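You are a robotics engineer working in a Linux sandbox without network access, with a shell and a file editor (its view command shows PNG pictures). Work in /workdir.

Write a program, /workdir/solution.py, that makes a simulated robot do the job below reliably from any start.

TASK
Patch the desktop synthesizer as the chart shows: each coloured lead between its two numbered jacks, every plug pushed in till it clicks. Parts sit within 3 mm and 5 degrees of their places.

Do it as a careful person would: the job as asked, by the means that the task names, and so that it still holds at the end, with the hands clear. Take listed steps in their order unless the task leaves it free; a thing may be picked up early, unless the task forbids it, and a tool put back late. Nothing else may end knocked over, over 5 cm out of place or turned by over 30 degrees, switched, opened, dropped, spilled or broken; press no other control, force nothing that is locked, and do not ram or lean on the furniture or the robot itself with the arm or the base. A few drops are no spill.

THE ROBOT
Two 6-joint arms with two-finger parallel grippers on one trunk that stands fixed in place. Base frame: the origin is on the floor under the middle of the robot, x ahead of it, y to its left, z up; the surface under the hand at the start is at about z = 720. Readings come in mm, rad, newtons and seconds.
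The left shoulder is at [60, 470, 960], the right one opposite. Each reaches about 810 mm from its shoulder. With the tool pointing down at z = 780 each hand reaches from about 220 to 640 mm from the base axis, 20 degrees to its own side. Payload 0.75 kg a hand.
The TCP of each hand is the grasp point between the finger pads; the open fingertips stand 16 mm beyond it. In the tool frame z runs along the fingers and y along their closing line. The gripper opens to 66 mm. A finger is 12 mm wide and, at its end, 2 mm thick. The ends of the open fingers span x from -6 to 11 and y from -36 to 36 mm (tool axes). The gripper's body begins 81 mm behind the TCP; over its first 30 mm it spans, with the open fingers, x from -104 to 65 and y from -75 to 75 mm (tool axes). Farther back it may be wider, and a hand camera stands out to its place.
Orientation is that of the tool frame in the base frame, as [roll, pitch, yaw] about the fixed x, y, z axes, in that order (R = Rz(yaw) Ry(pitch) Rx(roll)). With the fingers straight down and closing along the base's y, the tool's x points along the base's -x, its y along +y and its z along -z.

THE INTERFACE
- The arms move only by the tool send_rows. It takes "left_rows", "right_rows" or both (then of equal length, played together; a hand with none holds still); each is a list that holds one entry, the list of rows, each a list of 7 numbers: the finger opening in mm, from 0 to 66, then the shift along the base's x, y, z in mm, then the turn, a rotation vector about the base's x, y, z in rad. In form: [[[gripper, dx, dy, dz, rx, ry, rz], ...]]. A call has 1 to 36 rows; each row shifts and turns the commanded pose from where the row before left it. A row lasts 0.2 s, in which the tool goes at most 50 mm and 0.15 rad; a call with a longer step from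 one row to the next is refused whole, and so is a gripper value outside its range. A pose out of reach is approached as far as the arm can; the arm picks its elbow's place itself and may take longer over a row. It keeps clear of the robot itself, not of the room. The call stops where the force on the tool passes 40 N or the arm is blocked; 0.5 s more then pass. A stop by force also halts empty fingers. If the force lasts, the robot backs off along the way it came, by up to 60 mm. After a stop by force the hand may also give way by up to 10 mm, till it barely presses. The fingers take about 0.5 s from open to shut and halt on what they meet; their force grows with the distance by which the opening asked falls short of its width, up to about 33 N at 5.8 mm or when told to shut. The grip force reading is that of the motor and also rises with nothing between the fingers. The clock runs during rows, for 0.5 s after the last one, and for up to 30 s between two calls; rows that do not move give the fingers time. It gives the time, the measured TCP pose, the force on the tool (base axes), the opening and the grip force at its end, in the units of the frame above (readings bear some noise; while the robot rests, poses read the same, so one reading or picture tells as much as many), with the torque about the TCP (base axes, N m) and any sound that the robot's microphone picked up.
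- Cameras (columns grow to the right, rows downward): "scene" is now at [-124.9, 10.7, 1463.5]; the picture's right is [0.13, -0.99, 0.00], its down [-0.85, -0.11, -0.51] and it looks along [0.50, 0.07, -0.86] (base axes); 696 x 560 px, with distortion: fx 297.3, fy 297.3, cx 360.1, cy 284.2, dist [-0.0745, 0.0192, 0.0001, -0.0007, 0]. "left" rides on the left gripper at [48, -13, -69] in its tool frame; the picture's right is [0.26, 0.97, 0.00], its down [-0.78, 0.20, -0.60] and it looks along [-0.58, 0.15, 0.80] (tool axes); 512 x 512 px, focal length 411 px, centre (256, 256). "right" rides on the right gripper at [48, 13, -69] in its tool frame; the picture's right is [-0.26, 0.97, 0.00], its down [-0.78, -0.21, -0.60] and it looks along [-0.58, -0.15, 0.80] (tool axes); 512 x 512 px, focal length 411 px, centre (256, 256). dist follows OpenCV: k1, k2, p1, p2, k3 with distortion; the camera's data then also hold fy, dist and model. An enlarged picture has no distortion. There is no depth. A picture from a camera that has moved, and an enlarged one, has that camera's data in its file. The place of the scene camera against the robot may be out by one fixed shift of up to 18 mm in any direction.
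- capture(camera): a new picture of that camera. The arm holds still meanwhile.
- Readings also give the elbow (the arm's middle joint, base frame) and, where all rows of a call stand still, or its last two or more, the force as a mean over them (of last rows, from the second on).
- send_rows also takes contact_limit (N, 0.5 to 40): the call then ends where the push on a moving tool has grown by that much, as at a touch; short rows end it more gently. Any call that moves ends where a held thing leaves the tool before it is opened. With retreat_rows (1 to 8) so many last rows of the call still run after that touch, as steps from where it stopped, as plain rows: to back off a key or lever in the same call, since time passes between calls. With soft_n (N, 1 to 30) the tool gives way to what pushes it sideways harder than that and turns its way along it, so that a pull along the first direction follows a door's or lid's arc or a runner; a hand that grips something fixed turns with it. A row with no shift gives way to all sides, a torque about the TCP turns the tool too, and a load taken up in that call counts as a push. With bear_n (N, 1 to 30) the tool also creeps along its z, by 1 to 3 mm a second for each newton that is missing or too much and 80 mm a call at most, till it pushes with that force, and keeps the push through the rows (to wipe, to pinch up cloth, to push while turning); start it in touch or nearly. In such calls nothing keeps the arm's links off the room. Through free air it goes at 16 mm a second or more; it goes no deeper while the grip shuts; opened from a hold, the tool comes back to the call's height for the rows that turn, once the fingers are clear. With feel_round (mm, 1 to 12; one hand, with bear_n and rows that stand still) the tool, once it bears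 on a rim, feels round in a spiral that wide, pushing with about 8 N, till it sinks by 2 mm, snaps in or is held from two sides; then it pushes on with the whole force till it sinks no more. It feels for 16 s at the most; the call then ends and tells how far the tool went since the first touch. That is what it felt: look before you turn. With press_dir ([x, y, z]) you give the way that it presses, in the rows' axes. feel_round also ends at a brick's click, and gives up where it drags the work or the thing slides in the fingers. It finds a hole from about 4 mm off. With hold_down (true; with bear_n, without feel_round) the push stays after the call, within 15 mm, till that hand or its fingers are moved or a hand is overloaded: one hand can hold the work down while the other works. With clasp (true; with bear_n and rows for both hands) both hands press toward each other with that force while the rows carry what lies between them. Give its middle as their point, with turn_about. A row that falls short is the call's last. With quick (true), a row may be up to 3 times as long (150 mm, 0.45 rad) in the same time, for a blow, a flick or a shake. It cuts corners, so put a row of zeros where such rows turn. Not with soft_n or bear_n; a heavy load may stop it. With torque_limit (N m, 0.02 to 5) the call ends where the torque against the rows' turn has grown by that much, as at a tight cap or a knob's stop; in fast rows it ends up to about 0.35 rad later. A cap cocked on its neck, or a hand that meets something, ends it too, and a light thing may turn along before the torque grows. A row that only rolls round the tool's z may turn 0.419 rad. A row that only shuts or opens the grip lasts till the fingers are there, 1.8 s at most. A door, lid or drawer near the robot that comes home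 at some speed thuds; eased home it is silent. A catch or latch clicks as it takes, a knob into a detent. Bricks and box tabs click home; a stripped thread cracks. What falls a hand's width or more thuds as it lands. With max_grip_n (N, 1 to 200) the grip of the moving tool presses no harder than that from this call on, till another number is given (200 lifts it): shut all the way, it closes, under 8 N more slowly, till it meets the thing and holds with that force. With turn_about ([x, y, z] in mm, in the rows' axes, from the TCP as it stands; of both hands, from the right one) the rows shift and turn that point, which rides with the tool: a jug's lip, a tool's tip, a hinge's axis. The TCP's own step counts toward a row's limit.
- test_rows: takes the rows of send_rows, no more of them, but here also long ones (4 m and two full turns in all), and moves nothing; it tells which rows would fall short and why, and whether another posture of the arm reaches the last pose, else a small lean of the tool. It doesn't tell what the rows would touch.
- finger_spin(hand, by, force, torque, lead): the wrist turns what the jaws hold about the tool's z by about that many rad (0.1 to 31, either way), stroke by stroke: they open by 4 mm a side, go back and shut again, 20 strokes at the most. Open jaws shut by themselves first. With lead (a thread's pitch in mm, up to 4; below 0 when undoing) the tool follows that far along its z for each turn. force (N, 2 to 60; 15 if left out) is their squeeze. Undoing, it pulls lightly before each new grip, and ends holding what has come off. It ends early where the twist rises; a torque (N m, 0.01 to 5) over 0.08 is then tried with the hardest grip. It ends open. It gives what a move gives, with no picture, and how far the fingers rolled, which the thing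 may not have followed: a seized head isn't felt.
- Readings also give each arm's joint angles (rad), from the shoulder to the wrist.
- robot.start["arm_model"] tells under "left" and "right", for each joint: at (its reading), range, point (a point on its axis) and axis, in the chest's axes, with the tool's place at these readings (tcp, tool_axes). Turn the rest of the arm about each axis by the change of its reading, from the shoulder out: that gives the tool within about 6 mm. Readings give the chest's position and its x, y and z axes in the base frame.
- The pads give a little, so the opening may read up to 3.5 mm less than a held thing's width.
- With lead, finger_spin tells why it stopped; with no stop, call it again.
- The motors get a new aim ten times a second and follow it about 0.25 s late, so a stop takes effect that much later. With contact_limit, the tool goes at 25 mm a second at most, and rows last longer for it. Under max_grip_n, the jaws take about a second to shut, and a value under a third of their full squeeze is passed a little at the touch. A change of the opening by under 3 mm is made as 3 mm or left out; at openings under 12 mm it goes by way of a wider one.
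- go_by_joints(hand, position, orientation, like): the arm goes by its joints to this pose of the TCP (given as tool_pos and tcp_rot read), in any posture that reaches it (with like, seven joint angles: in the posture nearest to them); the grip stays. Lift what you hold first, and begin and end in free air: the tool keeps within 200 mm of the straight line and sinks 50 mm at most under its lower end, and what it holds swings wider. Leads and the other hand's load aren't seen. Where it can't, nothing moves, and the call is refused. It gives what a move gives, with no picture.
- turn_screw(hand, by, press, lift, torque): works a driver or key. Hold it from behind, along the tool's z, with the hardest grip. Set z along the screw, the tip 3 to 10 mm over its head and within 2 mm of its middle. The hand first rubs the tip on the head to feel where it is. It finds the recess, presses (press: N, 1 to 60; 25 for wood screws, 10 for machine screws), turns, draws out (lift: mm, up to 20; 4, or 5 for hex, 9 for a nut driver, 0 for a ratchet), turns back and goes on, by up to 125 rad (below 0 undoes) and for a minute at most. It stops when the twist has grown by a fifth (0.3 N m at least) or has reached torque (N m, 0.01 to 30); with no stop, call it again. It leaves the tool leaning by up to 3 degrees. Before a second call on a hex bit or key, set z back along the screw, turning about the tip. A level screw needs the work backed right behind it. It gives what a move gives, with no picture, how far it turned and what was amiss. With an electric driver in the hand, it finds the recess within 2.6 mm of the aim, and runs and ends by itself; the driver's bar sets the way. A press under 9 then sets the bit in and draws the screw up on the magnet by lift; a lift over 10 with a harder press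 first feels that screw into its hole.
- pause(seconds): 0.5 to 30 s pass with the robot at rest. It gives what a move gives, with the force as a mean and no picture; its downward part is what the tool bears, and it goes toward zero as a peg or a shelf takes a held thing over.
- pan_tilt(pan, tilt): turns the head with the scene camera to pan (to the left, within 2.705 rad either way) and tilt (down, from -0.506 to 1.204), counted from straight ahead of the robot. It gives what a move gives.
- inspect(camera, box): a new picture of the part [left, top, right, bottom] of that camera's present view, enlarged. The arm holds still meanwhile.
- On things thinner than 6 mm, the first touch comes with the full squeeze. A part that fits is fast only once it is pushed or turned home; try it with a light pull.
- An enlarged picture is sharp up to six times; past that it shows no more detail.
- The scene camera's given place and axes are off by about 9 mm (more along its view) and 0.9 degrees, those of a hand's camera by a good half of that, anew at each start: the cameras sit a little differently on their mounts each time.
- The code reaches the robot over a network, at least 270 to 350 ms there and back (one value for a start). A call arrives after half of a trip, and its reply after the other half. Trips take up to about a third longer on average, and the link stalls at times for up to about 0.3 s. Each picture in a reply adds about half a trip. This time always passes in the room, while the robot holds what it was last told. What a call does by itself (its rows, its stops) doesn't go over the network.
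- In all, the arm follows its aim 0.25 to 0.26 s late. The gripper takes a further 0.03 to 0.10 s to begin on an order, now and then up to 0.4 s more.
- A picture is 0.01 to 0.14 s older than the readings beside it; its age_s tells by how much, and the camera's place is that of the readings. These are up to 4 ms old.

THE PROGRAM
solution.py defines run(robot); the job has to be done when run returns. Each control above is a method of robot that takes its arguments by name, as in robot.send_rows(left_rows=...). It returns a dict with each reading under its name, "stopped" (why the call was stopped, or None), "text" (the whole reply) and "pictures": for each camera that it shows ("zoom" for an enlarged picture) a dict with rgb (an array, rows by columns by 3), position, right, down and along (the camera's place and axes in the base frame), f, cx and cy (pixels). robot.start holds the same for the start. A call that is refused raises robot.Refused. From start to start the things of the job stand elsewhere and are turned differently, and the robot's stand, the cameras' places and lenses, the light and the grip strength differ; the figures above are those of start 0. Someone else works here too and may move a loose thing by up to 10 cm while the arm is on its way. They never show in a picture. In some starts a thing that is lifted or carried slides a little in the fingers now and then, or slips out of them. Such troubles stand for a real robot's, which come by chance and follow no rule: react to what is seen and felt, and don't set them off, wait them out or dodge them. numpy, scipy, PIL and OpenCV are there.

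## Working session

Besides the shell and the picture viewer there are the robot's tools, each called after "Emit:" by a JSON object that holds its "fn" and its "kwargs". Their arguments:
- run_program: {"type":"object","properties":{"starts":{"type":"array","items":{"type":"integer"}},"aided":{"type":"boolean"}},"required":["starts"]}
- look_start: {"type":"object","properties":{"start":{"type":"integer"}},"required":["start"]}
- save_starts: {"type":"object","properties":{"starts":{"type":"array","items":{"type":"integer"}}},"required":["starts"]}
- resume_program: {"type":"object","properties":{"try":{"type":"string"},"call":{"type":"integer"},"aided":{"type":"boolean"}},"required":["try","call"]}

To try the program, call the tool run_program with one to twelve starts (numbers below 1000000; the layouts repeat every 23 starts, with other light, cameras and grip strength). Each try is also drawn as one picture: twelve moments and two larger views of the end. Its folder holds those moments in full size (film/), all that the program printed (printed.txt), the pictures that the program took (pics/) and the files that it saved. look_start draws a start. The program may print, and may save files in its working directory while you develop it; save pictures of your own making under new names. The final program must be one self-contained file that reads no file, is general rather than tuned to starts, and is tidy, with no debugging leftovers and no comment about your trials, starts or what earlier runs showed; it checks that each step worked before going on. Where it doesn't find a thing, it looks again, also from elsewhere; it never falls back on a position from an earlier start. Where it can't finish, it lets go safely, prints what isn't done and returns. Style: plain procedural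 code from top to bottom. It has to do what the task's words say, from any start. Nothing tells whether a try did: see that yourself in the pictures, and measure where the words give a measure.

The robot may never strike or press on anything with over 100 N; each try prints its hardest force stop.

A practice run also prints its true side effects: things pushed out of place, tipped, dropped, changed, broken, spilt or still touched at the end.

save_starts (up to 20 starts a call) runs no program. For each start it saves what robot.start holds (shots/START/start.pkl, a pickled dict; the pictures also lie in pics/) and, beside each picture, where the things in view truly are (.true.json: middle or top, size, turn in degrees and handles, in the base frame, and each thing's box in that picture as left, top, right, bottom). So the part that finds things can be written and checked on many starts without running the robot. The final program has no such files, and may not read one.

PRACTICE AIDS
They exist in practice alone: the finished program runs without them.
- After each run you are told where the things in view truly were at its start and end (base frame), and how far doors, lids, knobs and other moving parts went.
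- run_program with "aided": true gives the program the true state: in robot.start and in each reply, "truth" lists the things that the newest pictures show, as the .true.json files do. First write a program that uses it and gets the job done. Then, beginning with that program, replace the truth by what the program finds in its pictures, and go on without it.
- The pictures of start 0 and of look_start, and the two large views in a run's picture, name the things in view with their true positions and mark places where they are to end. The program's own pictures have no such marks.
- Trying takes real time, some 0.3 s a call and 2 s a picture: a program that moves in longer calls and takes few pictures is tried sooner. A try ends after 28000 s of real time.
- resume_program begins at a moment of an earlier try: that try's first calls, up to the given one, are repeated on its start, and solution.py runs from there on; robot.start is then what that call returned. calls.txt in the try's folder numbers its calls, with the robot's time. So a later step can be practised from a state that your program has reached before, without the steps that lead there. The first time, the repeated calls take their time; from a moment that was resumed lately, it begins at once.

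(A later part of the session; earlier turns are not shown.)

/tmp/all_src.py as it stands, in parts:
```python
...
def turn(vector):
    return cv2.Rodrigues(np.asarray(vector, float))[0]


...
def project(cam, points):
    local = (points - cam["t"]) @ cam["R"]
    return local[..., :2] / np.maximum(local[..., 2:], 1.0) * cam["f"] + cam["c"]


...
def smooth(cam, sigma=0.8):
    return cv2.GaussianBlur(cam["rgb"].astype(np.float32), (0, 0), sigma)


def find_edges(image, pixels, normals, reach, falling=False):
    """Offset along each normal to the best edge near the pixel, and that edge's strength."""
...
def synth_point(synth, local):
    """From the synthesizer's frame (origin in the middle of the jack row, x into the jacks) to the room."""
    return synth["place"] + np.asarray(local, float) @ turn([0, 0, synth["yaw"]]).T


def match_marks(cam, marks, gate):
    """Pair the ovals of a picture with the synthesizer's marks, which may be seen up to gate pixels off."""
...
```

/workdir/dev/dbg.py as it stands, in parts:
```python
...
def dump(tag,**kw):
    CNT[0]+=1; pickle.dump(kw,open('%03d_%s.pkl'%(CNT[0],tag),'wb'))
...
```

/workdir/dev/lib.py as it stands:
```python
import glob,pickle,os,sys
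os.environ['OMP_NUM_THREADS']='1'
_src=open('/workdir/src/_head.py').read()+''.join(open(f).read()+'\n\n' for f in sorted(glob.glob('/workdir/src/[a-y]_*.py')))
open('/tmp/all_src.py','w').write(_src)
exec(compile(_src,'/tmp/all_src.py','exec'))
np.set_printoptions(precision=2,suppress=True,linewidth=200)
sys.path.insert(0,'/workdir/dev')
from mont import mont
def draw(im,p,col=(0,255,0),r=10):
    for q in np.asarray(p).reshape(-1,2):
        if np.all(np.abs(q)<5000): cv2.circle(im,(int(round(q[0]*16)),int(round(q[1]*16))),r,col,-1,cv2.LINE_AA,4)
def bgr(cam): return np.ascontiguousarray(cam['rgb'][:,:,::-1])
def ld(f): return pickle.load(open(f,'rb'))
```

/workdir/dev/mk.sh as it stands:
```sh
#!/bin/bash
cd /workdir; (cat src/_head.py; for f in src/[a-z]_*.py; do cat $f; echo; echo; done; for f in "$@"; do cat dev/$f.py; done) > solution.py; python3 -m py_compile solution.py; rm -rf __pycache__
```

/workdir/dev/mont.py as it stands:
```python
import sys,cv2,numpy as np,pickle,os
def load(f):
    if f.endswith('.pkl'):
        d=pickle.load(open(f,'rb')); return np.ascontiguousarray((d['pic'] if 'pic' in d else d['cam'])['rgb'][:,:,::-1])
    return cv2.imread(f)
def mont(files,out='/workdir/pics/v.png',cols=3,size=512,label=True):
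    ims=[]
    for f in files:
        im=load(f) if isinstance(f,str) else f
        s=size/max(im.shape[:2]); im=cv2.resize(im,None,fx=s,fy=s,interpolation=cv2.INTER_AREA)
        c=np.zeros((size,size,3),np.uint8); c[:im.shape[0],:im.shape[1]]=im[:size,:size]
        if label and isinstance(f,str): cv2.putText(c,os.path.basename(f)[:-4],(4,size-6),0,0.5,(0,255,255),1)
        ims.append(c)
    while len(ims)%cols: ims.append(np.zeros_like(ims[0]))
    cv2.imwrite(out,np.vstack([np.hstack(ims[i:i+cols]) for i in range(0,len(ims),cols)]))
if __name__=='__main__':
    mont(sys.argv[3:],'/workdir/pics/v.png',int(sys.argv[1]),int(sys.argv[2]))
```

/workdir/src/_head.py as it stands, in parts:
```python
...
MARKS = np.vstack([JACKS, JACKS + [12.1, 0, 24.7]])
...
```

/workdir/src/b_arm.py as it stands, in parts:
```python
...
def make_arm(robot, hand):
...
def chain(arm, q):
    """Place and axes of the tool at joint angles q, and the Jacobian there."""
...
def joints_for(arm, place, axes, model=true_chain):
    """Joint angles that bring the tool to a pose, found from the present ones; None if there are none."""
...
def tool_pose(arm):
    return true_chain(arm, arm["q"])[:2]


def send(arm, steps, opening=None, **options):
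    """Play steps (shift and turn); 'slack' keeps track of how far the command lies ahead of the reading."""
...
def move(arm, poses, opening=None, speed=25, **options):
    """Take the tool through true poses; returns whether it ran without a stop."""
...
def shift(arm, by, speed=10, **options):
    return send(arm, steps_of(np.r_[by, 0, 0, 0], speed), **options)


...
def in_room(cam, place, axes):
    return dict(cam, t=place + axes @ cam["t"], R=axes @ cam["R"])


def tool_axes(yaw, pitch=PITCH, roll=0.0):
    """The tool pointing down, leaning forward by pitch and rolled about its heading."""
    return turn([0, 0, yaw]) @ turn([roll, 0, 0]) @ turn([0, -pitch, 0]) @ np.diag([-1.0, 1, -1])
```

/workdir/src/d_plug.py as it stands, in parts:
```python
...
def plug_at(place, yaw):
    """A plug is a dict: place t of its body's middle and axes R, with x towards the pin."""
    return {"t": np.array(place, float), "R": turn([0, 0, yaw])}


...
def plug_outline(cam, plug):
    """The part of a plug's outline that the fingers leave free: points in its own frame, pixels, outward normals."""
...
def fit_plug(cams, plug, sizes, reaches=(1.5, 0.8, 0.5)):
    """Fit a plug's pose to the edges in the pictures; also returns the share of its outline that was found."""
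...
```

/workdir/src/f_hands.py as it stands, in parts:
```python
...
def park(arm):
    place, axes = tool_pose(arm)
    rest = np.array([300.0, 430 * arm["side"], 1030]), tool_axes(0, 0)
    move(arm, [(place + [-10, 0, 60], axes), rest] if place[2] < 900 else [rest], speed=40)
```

View /workdir/runs/018_start2/film.png

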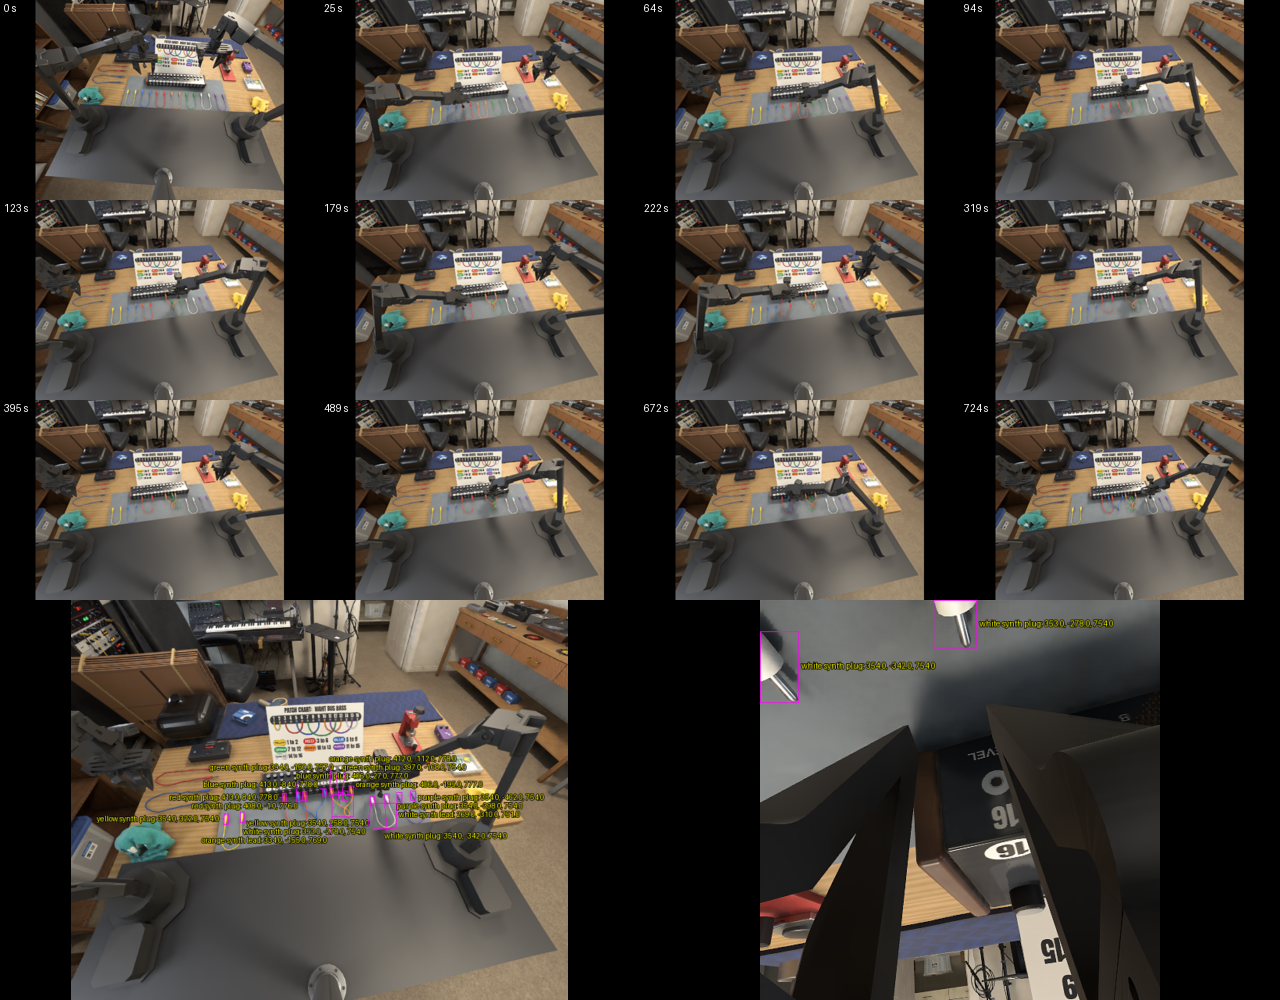

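```bash
cd /workdir && cat > dev/t5.py <<'EOF'
def run(robot):
    arm=make_arm(robot,'left'); Rr=make_arm(robot,'right'); park(Rr)
    pl=[t['centre'] for t in robot.start['truth'] if 'synth plug' in t['name']]
    x0=pl[0][0]; y0=max(p[1] for p in pl)-392
    log=[]; Z=[np.zeros(6)]*3
    def rec(o,g):
        qc=joints_for(arm,arm['read'][0]+arm['slack'][:3],turn(arm['slack'][3:])@arm['read'][1],model=chain)
        log.append(dict(g=g,q=arm['q'].copy(),qc=qc,F=np.array(o['left_mean force']),T=np.array(o['left_ft_torque']),Jac=chain(arm,arm['q'])[2],read=arm['read'],slack=arm['slack'].copy(),stopped=o['stopped']))
    for g,(p,R) in enumerate([((x0+60,y0+340,800),tool_axes(0,0.1)),((x0+120,y0+340,800),tool_axes(0,0.35)),((x0-60,y0+120,800),tool_axes(0,0.3))]):
        move(arm,[(np.array(p)+[0,0,60.],R),(np.array(p,float),R)],0)
        for i in range(25):
            o=send(arm,[np.array([0,0,-4.,0,0,0])]+Z)
            if i>3: rec(o,g)
            if o['left_mean force'][2]>24: break
        for d in ([1,0],[-1,0],[0,1],[0,-1]):
            for sg in (1,1,1,-1,-1,-1):
                o=send(arm,[np.r_[np.array(d)*sg*5.,0,0,0,0]]+Z); rec(o,g)
        shift(arm,[0,0,80])
    dump('log',log=log)
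EOF
dev/mk.sh dbg t5
```

```text
(no output)
```

Emit:
{"fn": "run_program", "kwargs": {"starts": [0,6], "aided": true}}

```text
start 0: the program crashed; ended at 29 s after 15 calls; force stops 1, the hardest at 40 N; side effects: sy board is still touched; picture: runs/019_start0/film.png
truly, at the start (base frame, mm): yellow synth plug middle [354.0, 422.0, 754.0], turned -90.0 degrees; yellow synth plug middle [354.0, 358.0, 754.0], turned -90.0 degrees; red synth plug middle [354.0, 182.0, 754.0], turned -90.0 degrees; red synth plug middle [354.0, 118.0, 754.0], turned -90.0 degrees; blue synth plug middle [354.0, 302.0, 754.0], turned -90.0 degrees; blue synth plug middle [354.0, 238.0, 754.0], turned -90.0 degrees; green synth plug middle [354.0, -58.0, 754.0], turned -90.0 degrees; green synth plug middle [354.0, -122.0, 754.0], turned -90.0 degrees; orange synth plug middle [354.0, 62.0, 754.0], turned -90.0 degrees; orange synth plug middle [354.0, -2.0, 754.0], turned -90.0 degrees; purple synth plug middle [354.0, -298.0, 754.0], turned -90.0 degrees; purple synth plug middle [354.0, -362.0, 754.0], turned -90.0 degrees; white synth plug middle [354.0, -178.0, 754.0], turned -90.0 degrees; white synth plug middle [354.0, -242.0, 754.0], turned -90.0 degrees; green synth lead middle [270.0, -90.0, 751.0]; white synth lead middle [270.0, -210.0, 751.0]
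truly, at the end (base frame, mm): yellow synth plug middle [354.0, 422.0, 754.0], turned -90.0 degrees; yellow synth plug middle [354.0, 358.0, 754.0], turned -90.0 degrees; red synth plug middle [354.0, 182.0, 754.0], turned -90.0 degrees; red synth plug middle [354.0, 118.0, 754.0], turned -90.0 degrees; blue synth plug middle [354.0, 302.0, 754.0], turned -90.0 degrees; blue synth plug middle [354.0, 238.0, 754.0], turned -90.0 degrees; green synth plug middle [354.0, -58.0, 754.0], turned -90.0 degrees; green synth plug middle [354.0, -122.0, 754.0], turned -90.0 degrees; orange synth plug middle [354.0, 62.0, 754.0], turned -90.0 degrees; orange synth plug middle [354.0, -2.0, 754.0], turned -90.0 degrees; purple synth plug middle [354.0, -298.0, 754.0], turned -90.0 degrees; purple synth plug middle [354.0, -362.0, 754.0], turned -90.0 degrees; white synth plug middle [354.0, -178.0, 754.0], turned -90.0 degrees; white synth plug middle [354.0, -242.0, 754.0], turned -90.0 degrees; yellow synth lead middle [269.0, 390.0, 751.0]; blue synth lead middle [269.0, 270.0, 751.0]
Traceback (most recent call last):
  File "solution.py", line 544, in run
    o=send(arm,[np.r_[np.array(d)*sg*5.,0,0,0,0]]+Z); rec(o,g)
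                                                      ~~~^^^^^
  File "solution.py", line 535, in rec
    log.append(dict(g=g,q=arm['q'].copy(),qc=qc,F=np.array(o['left_mean force']),T=np.array(o['left_ft_torque']),Jac=chain(arm,arm['q'])[2],read=arm['read'],slack=arm['slack'].copy(),stopped=o['stopped']))
                                                           ~^^^^^^^^^^^^^^^^^^^
KeyError: 'left_mean force'

start 6: the program crashed; ended at 29 s after 16 calls; force stops 1, the hardest at 40 N; side effects: sy board is still touched; picture: runs/019_start6/film.png
truly, at the start (base frame, mm): yellow synth plug middle [354.0, 372.0, 754.0], turned -90.0 degrees; yellow synth plug middle [354.0, 308.0, 754.0], turned -90.0 degrees; red synth plug middle [354.0, 132.0, 754.0], turned -90.0 degrees; red synth plug middle [354.0, 68.0, 754.0], turned -90.0 degrees; blue synth plug middle [354.0, 252.0, 754.0], turned -90.0 degrees; blue synth plug middle [354.0, 188.0, 754.0], turned -90.0 degrees; green synth plug middle [354.0, -108.0, 754.0], turned -90.0 degrees; green synth plug middle [354.0, -172.0, 754.0], turned -90.0 degrees; orange synth plug middle [354.0, 12.0, 754.0], turned -90.0 degrees; orange synth plug middle [354.0, -52.0, 754.0], turned -90.0 degrees; purple synth plug middle [354.0, -348.0, 754.0], turned -90.0 degrees; purple synth plug middle [354.0, -412.0, 754.0], turned -90.0 degrees; white synth plug middle [354.0, -228.0, 754.0], turned -90.0 degrees; white synth plug middle [354.0, -292.0, 754.0], turned -90.0 degrees; green synth lead middle [270.0, -140.0, 751.0]; red synth lead middle [269.0, 100.0, 751.0]
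truly, at the end (base frame, mm): yellow synth plug middle [354.0, 372.0, 754.0], turned -90.0 degrees; yellow synth plug middle [354.0, 308.0, 754.0], turned -90.0 degrees; red synth plug middle [354.0, 132.0, 754.0], turned -90.0 degrees; red synth plug middle [354.0, 68.0, 754.0], turned -90.0 degrees; blue synth plug middle [354.0, 252.0, 754.0], turned -90.0 degrees; blue synth plug middle [354.0, 188.0, 754.0], turned -90.0 degrees; green synth plug middle [354.0, -108.0, 754.0], turned -90.0 degrees; green synth plug middle [354.0, -172.0, 754.0], turned -90.0 degrees; orange synth plug middle [354.0, 12.0, 754.0], turned -90.0 degrees; orange synth plug middle [354.0, -52.0, 754.0], turned -90.0 degrees; purple synth plug middle [354.0, -348.0, 754.0], turned -90.0 degrees; purple synth plug middle [354.0, -412.0, 754.0], turned -90.0 degrees; white synth plug middle [354.0, -228.0, 754.0], turned -90.0 degrees; white synth plug middle [354.0, -292.0, 754.0], turned -90.0 degrees; yellow synth lead middle [269.0, 340.0, 751.0]; blue synth lead middle [269.0, 220.0, 751.0]
Traceback (most recent call last):
  File "solution.py", line 544, in run
    o=send(arm,[np.r_[np.array(d)*sg*5.,0,0,0,0]]+Z); rec(o,g)
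                                                      ~~~^^^^^
  File "solution.py", line 535, in rec
    log.append(dict(g=g,q=arm['q'].copy(),qc=qc,F=np.array(o['left_mean force']),T=np.array(o['left_ft_torque']),Jac=chain(arm,arm['q'])[2],read=arm['read'],slack=arm['slack'].copy(),stopped=o['stopped']))
                                                           ~^^^^^^^^^^^^^^^^^^^
KeyError: 'left_mean force'
```

```bash
cd /workdir && cat > dev/k2.py <<'EOF'
exec(open('/workdir/dev/lib.py').read())
for f in sorted(glob.glob('runs/019_*/001_log.pkl')):
    log=ld(f)['log']; print(f,sum(bool(l['stopped']) for l in log))
    for g in range(3):
        L=[l for l in log if l['g']==g]
        E=np.array([l['qc']-l['q'] for l in L]); T=[]
        for l in L:
            r=l['read'][1]@[0,0,16.]; T.append(-l['Jac'].T@np.r_[l['F']/1000,np.cross(r,l['F'])/1000])
        T=np.array(T); out=[]
        for j in range(6):
            c=np.polyfit(E[:,j],T[:,j],1)[0]; c2=1/np.polyfit(T[:,j],E[:,j],1)[0]; out.append('%.0f/%.0f(%.0f)'%(c,c2,np.ptp(E[:,j])*1000))
        print(g,out)
        if g==0 and 'start0' in f:
            for l,e,t in list(zip(L,E,T))[6:]: print(l['read'][0],l['slack'][:3],l['F'],(e*1000).round(),t)
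EOF
python3 dev/k2.py
```

```text
(no output)
```

```bash
cd /workdir && sed -i "s/>24: break/>14: break/; s/sg\*5\./sg*3.5/; s/o\['left_mean force'\]/o.get('left_mean force',o['left_wrist_force'])/g" dev/t5.py && dev/mk.sh dbg t5 && sed -i 's/019_/020_/' dev/k2.py
```

```text
(no output)
```

Emit:
{"fn": "run_program", "kwargs": {"starts": [0], "aided": true}}

```text
start 0: the program ran to its end; ended at 200 s after 111 calls; force stops 3, the hardest at 40 N; side effects: none; picture: runs/020_start0/film.png
truly, at the start (base frame, mm): yellow synth plug middle [354.0, 422.0, 754.0], turned -90.0 degrees; yellow synth plug middle [354.0, 358.0, 754.0], turned -90.0 degrees; red synth plug middle [354.0, 182.0, 754.0], turned -90.0 degrees; red synth plug middle [354.0, 118.0, 754.0], turned -90.0 degrees; blue synth plug middle [354.0, 302.0, 754.0], turned -90.0 degrees; blue synth plug middle [354.0, 238.0, 754.0], turned -90.0 degrees; green synth plug middle [354.0, -58.0, 754.0], turned -90.0 degrees; green synth plug middle [354.0, -122.0, 754.0], turned -90.0 degrees; orange synth plug middle [354.0, 62.0, 754.0], turned -90.0 degrees; orange synth plug middle [354.0, -2.0, 754.0], turned -90.0 degrees; purple synth plug middle [354.0, -298.0, 754.0], turned -90.0 degrees; purple synth plug middle [354.0, -362.0, 754.0], turned -90.0 degrees; white synth plug middle [354.0, -178.0, 754.0], turned -90.0 degrees; white synth plug middle [354.0, -242.0, 754.0], turned -90.0 degrees; green synth lead middle [270.0, -90.0, 751.0]; white synth lead middle [270.0, -210.0, 751.0]
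truly, at the end (base frame, mm): yellow synth plug middle [354.0, 422.0, 754.0], turned -90.0 degrees; yellow synth plug middle [354.0, 358.0, 754.0], turned -90.0 degrees; red synth plug middle [354.0, 182.0, 754.0], turned -90.0 degrees; red synth plug middle [354.0, 118.0, 754.0], turned -90.0 degrees; blue synth plug middle [354.0, 302.0, 754.0], turned -90.0 degrees; blue synth plug middle [354.0, 238.0, 754.0], turned -90.0 degrees; green synth plug middle [354.0, -58.0, 754.0], turned -90.0 degrees; green synth plug middle [354.0, -122.0, 754.0], turned -90.0 degrees; orange synth plug middle [354.0, 62.0, 754.0], turned -90.0 degrees; orange synth plug middle [354.0, -2.0, 754.0], turned -90.0 degrees; purple synth plug middle [354.0, -298.0, 754.0], turned -90.0 degrees; purple synth plug middle [354.0, -362.0, 754.0], turned -90.0 degrees; white synth plug middle [354.0, -178.0, 754.0], turned -90.0 degrees; white synth plug middle [354.0, -242.0, 754.0], turned -90.0 degrees; red synth lead middle [269.0, 150.0, 751.0]; blue synth lead middle [269.0, 270.0, 751.0]
```

```bash
cd /workdir && python3 dev/k2.py
```

```text
runs/020_start0/001_log.pkl 3
0 ['44/95(12)', '84/490(45)', '212/521(40)', '-1/-73(26)', '18/13878(19)', '-0/-2(37)']
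[412.4 370.9 764.8] [ 1.6 -0.9 -8.8] [-9.1   2.57 24.22] [  6.  32. -14. -21. -10.  29.] [ 0.01  6.91  0.29  0.02 -1.49 -0.  ]
[412.5 370.9 764.7] [ 5.  -0.9 -8.7] [-19.91   4.68  27.84] [  4.  38. -27. -20.  -2.  25.] [-0.32  5.92 -4.08 -0.12 -3.76 -0.  ]
[412.9 370.5 765.1] [0. 0. 0.] [-24.37   5.7   31.25] [0. 0. 0. 0. 0. 0.] [-0.41  6.24 -5.52 -0.16 -4.71 -0.  ]
[415.3 370.4 766.1] [ 1.1  0.1 -1. ] [-8.55  1.94  2.24] [-1.  7. -8. -1.  7.  2.] [-0.16 -1.01 -3.59 -0.08 -1.83 -0.  ]
[414.8 370.4 765.3] [-1.9  0.1 -0.2] [ 4.09 -1.28  1.62] [ 2. -1.  3. -1.  4.  3.] [-0.05  1.5   2.29  0.01  0.96  0.  ]
[413.8 370.7 765. ] [-4.4 -0.2  0.1] [10.32 -2.57  0.27] [ 4. -6. 10.  0.  4.  4.] [0.11 2.34 4.95 0.08 2.28 0.  ]
[411.5 371.5 764.9] [-5.6 -1.   0.2] [11.75 -2.22 -2.25] [ 8. -8. 13. -4.  3.  8.] [0.38 1.69 5.07 0.15 2.49 0.  ]
[407.2 371.3 765. ] [-4.8 -0.8  0.1] [11.86 -1.88 -2.24] [ 6. -6. 12. -0.  2.  2.] [0.52 1.7  5.09 0.2  2.49 0.  ]
[403.2 371.3 765.2] [-4.3 -0.8 -0.1] [11.8  -2.12 -2.6 ] [ 6. -5. 10.  0.  3.  2.] [0.44 1.58 5.05 0.17 2.49 0.  ]
[400.2 371.8 765.2] [-4.8 -1.3 -0.1] [11.44 -2.03 -2.3 ] [ 8. -6. 11. -0.  2.  4.] [0.43 1.61 4.94 0.17 2.41 0.  ]
[399.9 371.8 765.2] [-1.  -1.3 -0.1] [ 2.41 -0.11 -1.92] [ 4.  2. -3.  1.  9. -1.] [ 0.2  -0.19  0.73  0.06  0.45  0.  ]
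[400.5 371.5 765.7] [ 1.9 -1.  -0.6] [-7.75  2.43  1.34] [  0.   7. -11.   3.   6.  -7.] [ 0.07 -1.23 -3.53 -0.02 -1.72 -0.  ]
[403.9 370.1 766.4] [ 2.   0.4 -1.3] [-9.01  2.44  2.49] [ -4.   9. -11.   4.   7.  -5.] [-0.06 -1.06 -3.85 -0.06 -1.95 -0.  ]
[405.2 373.4 766.3] [ 0.7  0.6 -1.2] [-1.8   0.06  3.17] [-3.  6. -6.  4.  4. -6.] [-0.15  0.78 -0.21 -0.04 -0.3  -0.  ]
[406.1 376.9 766.2] [-0.2  0.6 -1.1] [-1.23 -0.33  3.2 ] [-2.  4. -2.  4.  3. -5.] [-0.23  0.92  0.1  -0.06 -0.16  0.  ]
[406.8 379.8 766.2] [-0.9  1.2 -1.1] [ 1.99 -1.3   2.69] [-3.  2.  1.  4.  1. -6.] [-0.27  1.44  1.56 -0.06  0.55  0.  ]
[406.2 377.8 765.6] [-0.3 -0.3 -0.5] [0.68 0.24 2.89] [ 1.  3. -3.  1.  6.  0.] [0.15 1.16 0.82 0.05 0.19 0.  ]
[405.5 375.  765.9] [ 0.4 -1.  -0.8] [-3.16  1.56  1.22] [ 3.  5. -5. -2.  4.  3.] [ 0.24 -0.29 -1.38  0.06 -0.72 -0.  ]
[404.8 371.6 766.1] [ 1.1 -1.1 -1. ] [-8.09  2.98  2.19] [ 4.  7. -9. -6.  6.  7.] [ 0.23 -1.02 -3.57  0.04 -1.8  -0.  ]
[404.1 368.4 766.3] [ 1.8 -1.4 -1.2] [-8.51  3.12  2.18] [  4.   9. -12.  -6.   7.   7.] [ 0.21 -1.11 -3.78  0.03 -1.9  -0.  ]
[404.4 364.9 766.1] [ 1.5 -1.4 -1. ] [-8.49  3.16  2.64] [  3.   8. -10.  -2.   6.   1.] [ 0.2  -0.94 -3.69  0.02 -1.89 -0.  ]
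[403.9 361.6 766.2] [ 2.  -1.6 -1.1] [-8.19  3.65  2.06] [  3.  10. -14.  -0.   9.   1.] [ 0.37 -1.12 -3.74  0.06 -1.88 -0.  ]
[404.4 362.4 766.2] [ 1.5  1.1 -1.1] [-4.31  1.03  1.51] [-4.  7. -8.  1.  7. -7.] [-0.11 -0.38 -1.76 -0.05 -0.91 -0.  ]
[405.6 366.6 766.2] [ 0.3  0.4 -1.1] [ 0.45 -0.9   0.9 ] [-2.  5. -4.  4.  4. -8.] [-0.27  0.47  0.49 -0.07  0.18  0.  ]
[406.9 370.3 766. ] [-1.   0.2 -0.9] [ 3.36 -1.41  2.25] [-1.  2.  0.  3.  2. -3.] [-0.16  1.58  2.11 -0.02  0.83  0.  ]
1 ['48/262(12)', '79/1152(30)', '359/447(27)', '-5/-98(21)', '-10/-6448(25)', '0/1(30)']
2 ['61/111(40)', '147/452(37)', '413/495(22)', '3/916(29)', '44/568(38)', '0/1(25)']
```

```bash
cd /workdir && ls runs/018_start2/*.pkl | wc -l; cat > dev/p3.py <<'EOF'
exec(open('/workdir/dev/lib.py').read())
fs=sorted(glob.glob('runs/018_start2/*.pkl')); synth=ld(fs[0])['synth']; ims=[]
for f in fs:
    tag=f.split('_')[-1][:-4]
    if tag not in('hover','low','look'): continue
    d=ld(f); arm=d['arm']; cam=in_room(d['cam'],*tool_pose(arm)); marks=synth_point(synth,MARKS)
    w,px=match_marks(cam,marks,14); r=project(cam,marks[w])-px
    s='%s %s %s n=%d res %s'%(os.path.basename(f),d['colour'],arm['hand'],len(w),r.mean(0) if len(w) else '')
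    if tag!='look' and d['truth']:
        t=d['truth']; pl=plug_at(t['centre'],np.radians(t['yaw']+90))
        try:
            p2,ok=fit_plug([cam],pl,np.array([3,3,0.01,0.001,0.001,0.1]),(2.5,1.5,0.8,0.5)); s+=' d=%s ok %.2f'%(p2['t']-pl['t'],ok)
            p3,ok=fit_plug([cam],p2,np.array([3,3,3,0.001,0.001,0.1])); s+=' free d=%s ok %.2f'%(p3['t']-pl['t'],ok)
            if len(ims)<12: im=bgr(cam); draw(im,plug_outline(cam,p2)[1]); draw(im,project(cam,marks),(0,0,255),30); ims.append(im)
        except ValueError: pass
    print(s)
mont(ims,cols=4,size=400)
EOF
python3 dev/p3.py | head -40; python3 - <<'EOF'
import pickle
d=pickle.load(open('/workdir/shots/0/start.pkl','rb')); print({k:v for k,v in d['pictures']['left'].items() if k!='rgb'})
EOF
```

```text
74
004_hover.pkl orange right n=6 res [1.28 0.45] d=[ 0.1  -0.45 -0.  ] ok 0.65 free d=[ 0.23 -0.5  -0.14] ok 0.66
005_low.pkl orange right n=3 res [ 0.35 -0.03] d=[ 0.28  0.06 -0.  ] ok 0.64 free d=[ 0.69 -0.03 -0.61] ok 0.71
007_look.pkl orange right n=2 res [0.42 0.2 ]
010_hover.pkl orange right n=6 res [-1.47 -0.25] d=[0.66 0.38 0.  ] ok 0.62 free d=[-0.16  0.35  1.21] ok 0.64
011_low.pkl orange right n=2 res [ 0.12 -0.81] d=[ 0.89 -0.52  0.  ] ok 0.71 free d=[ 0.78 -0.51  0.21] ok 0.74
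013_look.pkl orange right n=4 res [-0.46  1.21]
017_hover.pkl red left n=4 res [-0.78 -1.24] d=[ 0.86  0.11 -0.  ] ok 0.71 free d=[ 1.41  0.22 -1.01] ok 0.71
018_low.pkl red left n=3 res [0.13 0.02] d=[ 0.69 -0.65 -0.  ] ok 0.55 free d=[ 1.9  -0.38 -1.76] ok 0.75
020_look.pkl red left n=1 res [ 0.37 -1.13]
023_hover.pkl red left n=5 res [ 0.93 -2.51] d=[ 0.76 -0.79 -0.  ] ok 0.65 free d=[ 2.76 -0.74 -3.35] ok 0.53
024_low.pkl red left n=2 res [1.13 1.32] d=[-0.61 -0.62 -0.  ] ok 0.76 free d=[ 0.59 -0.71 -1.43] ok 0.74
026_look.pkl red left n=8 res [-0.33  1.41]
030_hover.pkl green right n=5 res [-0.5  -2.14] d=[1.07 0.29 0.  ] ok 0.66 free d=[ 1.28  0.25 -0.25] ok 0.71
031_low.pkl green right n=3 res [-1.18 -0.25] d=[ 0.67  0.33 -0.  ] ok 0.65 free d=[ 1.23  0.17 -0.88] ok 0.71
033_look.pkl green right n=1 res [-1.48 -0.67]
036_hover.pkl green right n=4 res [ 0.48 -1.16] d=[ 0.8 -0.5  0. ] ok 0.68 free d=[ 1.13 -0.54 -0.4 ] ok 0.72
037_low.pkl green right n=4 res [1.82 0.03] d=[ 0.35 -0.6  -0.  ] ok 0.70 free d=[ 0.9  -0.74 -0.77] ok 0.73
039_look.pkl green right n=5 res [-0.39 -1.09]
042_hover.pkl green right n=4 res [2.01 0.85] d=[1.58 2.18 0.  ] ok 0.24 free d=[-0.05  0.79  3.35] ok 0.26
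043_low.pkl green right n=0 res  d=[-0.49 -1.33 -0.  ] ok 0.23 free d=[ 1.3  -0.24 -3.53] ok 0.36
045_look.pkl green right n=4 res [-0.7  -0.07]
048_hover.pkl green right n=4 res [ 1.   -2.99] d=[-0.49 -0.06  0.  ] ok 0.24 free d=[-2.15 -1.73  2.36] ok 0.29
049_low.pkl green right n=3 res [-0.82  3.13] d=[ 0.83  1.28 -0.  ] ok 0.25 free d=[ 2.09  2.9  -2.  ] ok 0.27
051_look.pkl green right n=1 res [-1.52 -0.58]
054_hover.pkl blue left n=4 res [ 0.3 -3.7] d=[ 2.14  0.05 -0.  ] ok 0.78 free d=[ 2.72  0.15 -0.84] ok 0.76
055_low.pkl blue left n=2 res [ 1.59 -1.32] d=[ 1.15 -0.56 -0.  ] ok 0.71 free d=[ 1.94 -0.37 -1.13] ok 0.78
057_look.pkl blue left n=4 res [ 1.03 -2.48]
060_hover.pkl blue left n=0 res  d=[ 0.87 -0.18 -0.  ] ok 0.26 free d=[ 1.3   0.39 -0.95] ok 0.26
061_low.pkl blue left n=0 res  d=[ 0.78 -1.57 -0.  ] ok 0.15 free d=[-0.39 -4.    2.69] ok 0.16
063_look.pkl blue left n=5 res [ 0.86 -1.35]
066_hover.pkl blue right n=6 res [-1.98 -1.96] d=[0.6  0.04 0.  ] ok 0.71 free d=[-0.05  0.76  1.4 ] ok 0.78
067_low.pkl blue right n=4 res [0.35 1.58] d=[0.05 0.19 0.  ] ok 0.60 free d=[ 0.55 -0.81 -2.31] ok 0.55
069_look.pkl blue right n=3 res [-1.12 -2.26]
073_hover.pkl white right n=3 res [ 1.21 -5.61]
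074_low.pkl white right n=0 res  d=[-0.21  0.47 -0.  ] ok 0.63 free d=[ 3.21 -0.06 -6.07] ok 0.83
{'position': array([ 291.3,  230.3, 1142.3]), 'right': array([-0.2548,  0.967 ,  0.0092]), 'down': array([0.7836, 0.2009, 0.5878]), 'along': array([ 0.5665,  0.157 , -0.809 ]), 'f': 410.8, 'cx': 256.0, 'cy': 256.0, 'age_s': 0.054}
```

View /workdir/pics/v.png

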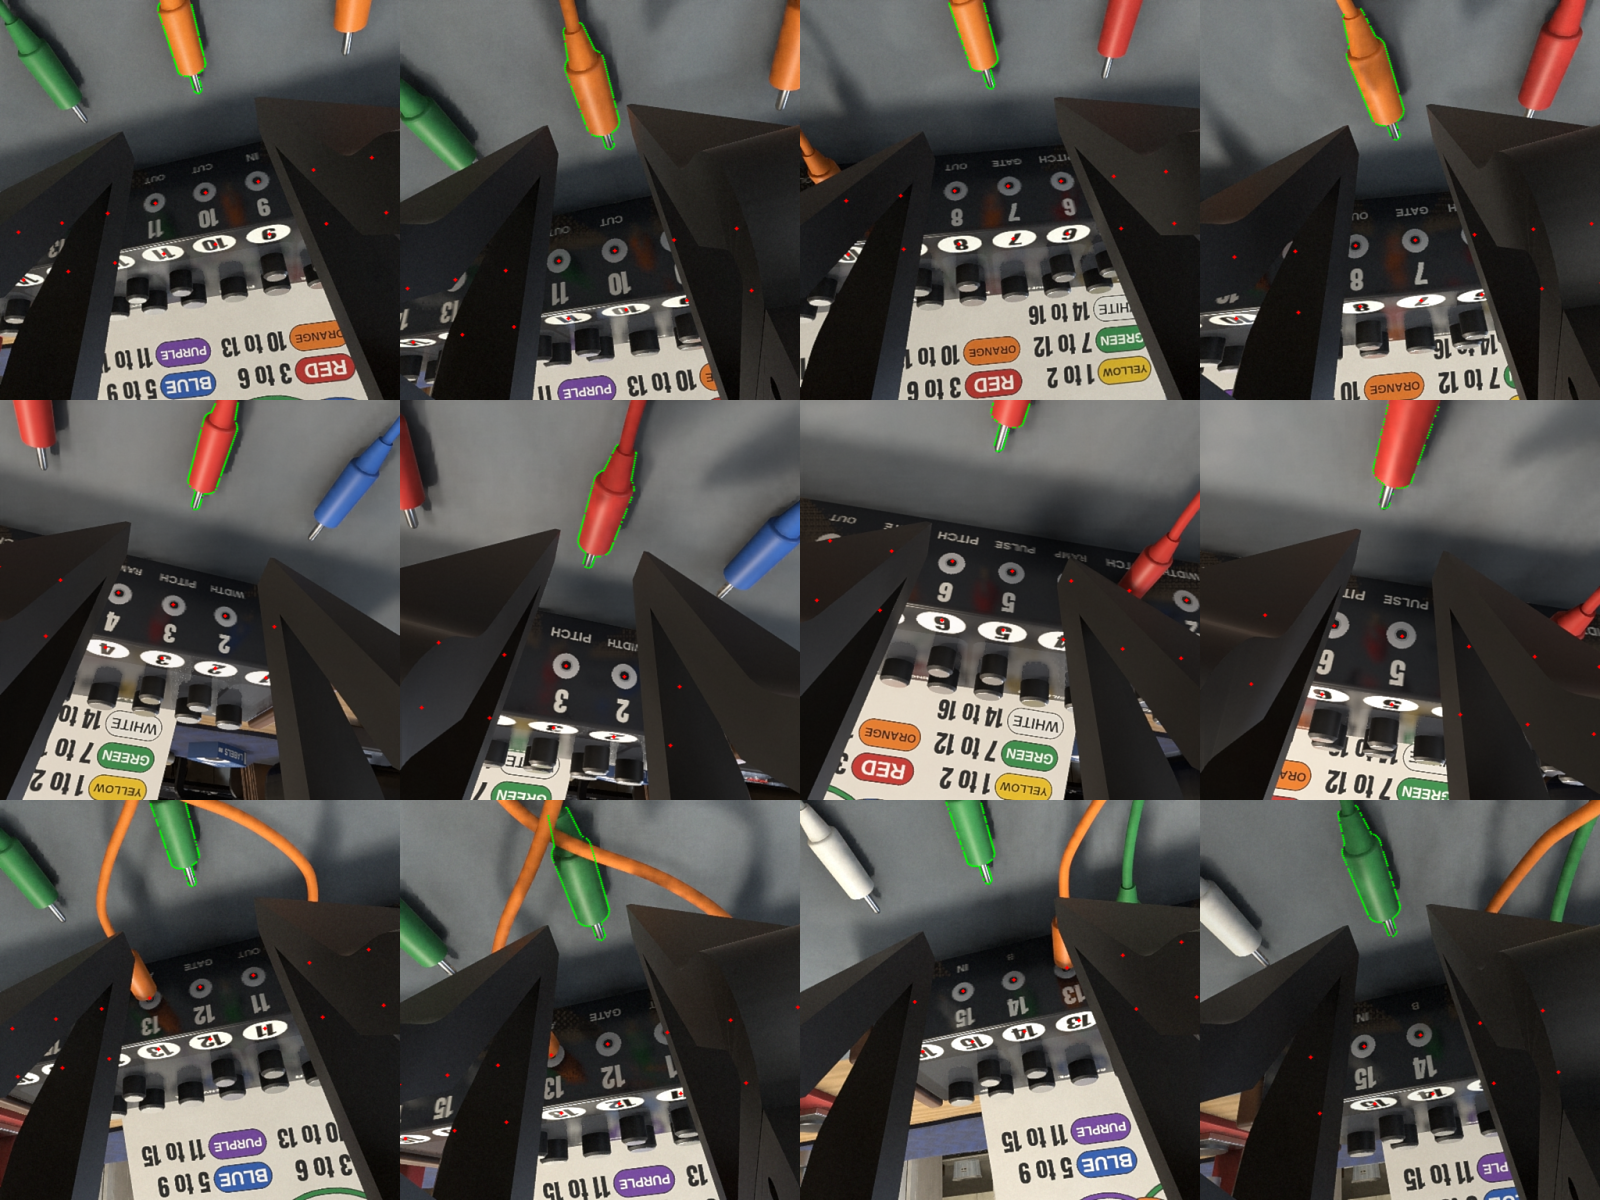

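```bash
cd /workdir && cat > dev/p4.py <<'EOF'
exec(open('/workdir/dev/lib.py').read())
def crop(cam,c,h=64,s=4):
    c=np.clip(c.astype(int),h,511-h); o=c-h
    return cv2.resize(bgr(cam)[o[1]:o[1]+2*h,o[0]:o[0]+2*h],None,fx=s,fy=s,interpolation=cv2.INTER_CUBIC),lambda p:(p-o+0.5)*s-0.5
if __name__=='__main__':
  ims=[]
  for f in ['005_low','018_low','037_low','006_grasped','020_look','033_look']:
    d=ld('runs/018_start2/%s.pkl'%f); arm=d['arm']
    if 'low' in f:
        cam=in_room(d['cam'],*tool_pose(arm)); t=d['truth']; pl=plug_at(t['centre'],np.radians(t['yaw']+90))
        p2,ok=fit_plug([cam],pl,np.array([3,3,0.01,0.001,0.001,0.1]),(2.5,1.5,0.8,0.5))
    else: cam=d['cam']; p2,ok=fit_plug([cam],d['held'],np.array([1,0.5,1,0.01,0.04,0.01]))
    im,m=crop(cam,project(cam,p2['t']-3*p2['R'][:,0]),85,3); pts,px,n=plug_outline(cam,p2); draw(im,m(px))
    off,st=find_edges(np.log(smooth(cam)+15),px,n,2); draw(im,m(px+off[:,None]*n)[st>0.03],(255,0,255))
    for h in cam['fingers']: cv2.polylines(im,[cv2.convexHull(m(h).astype(np.int32))],True,(255,255,0))
    ims.append(im)
  mont(ims,cols=3,size=510)
EOF
python3 dev/p4.py
```

```text
(no output)
```

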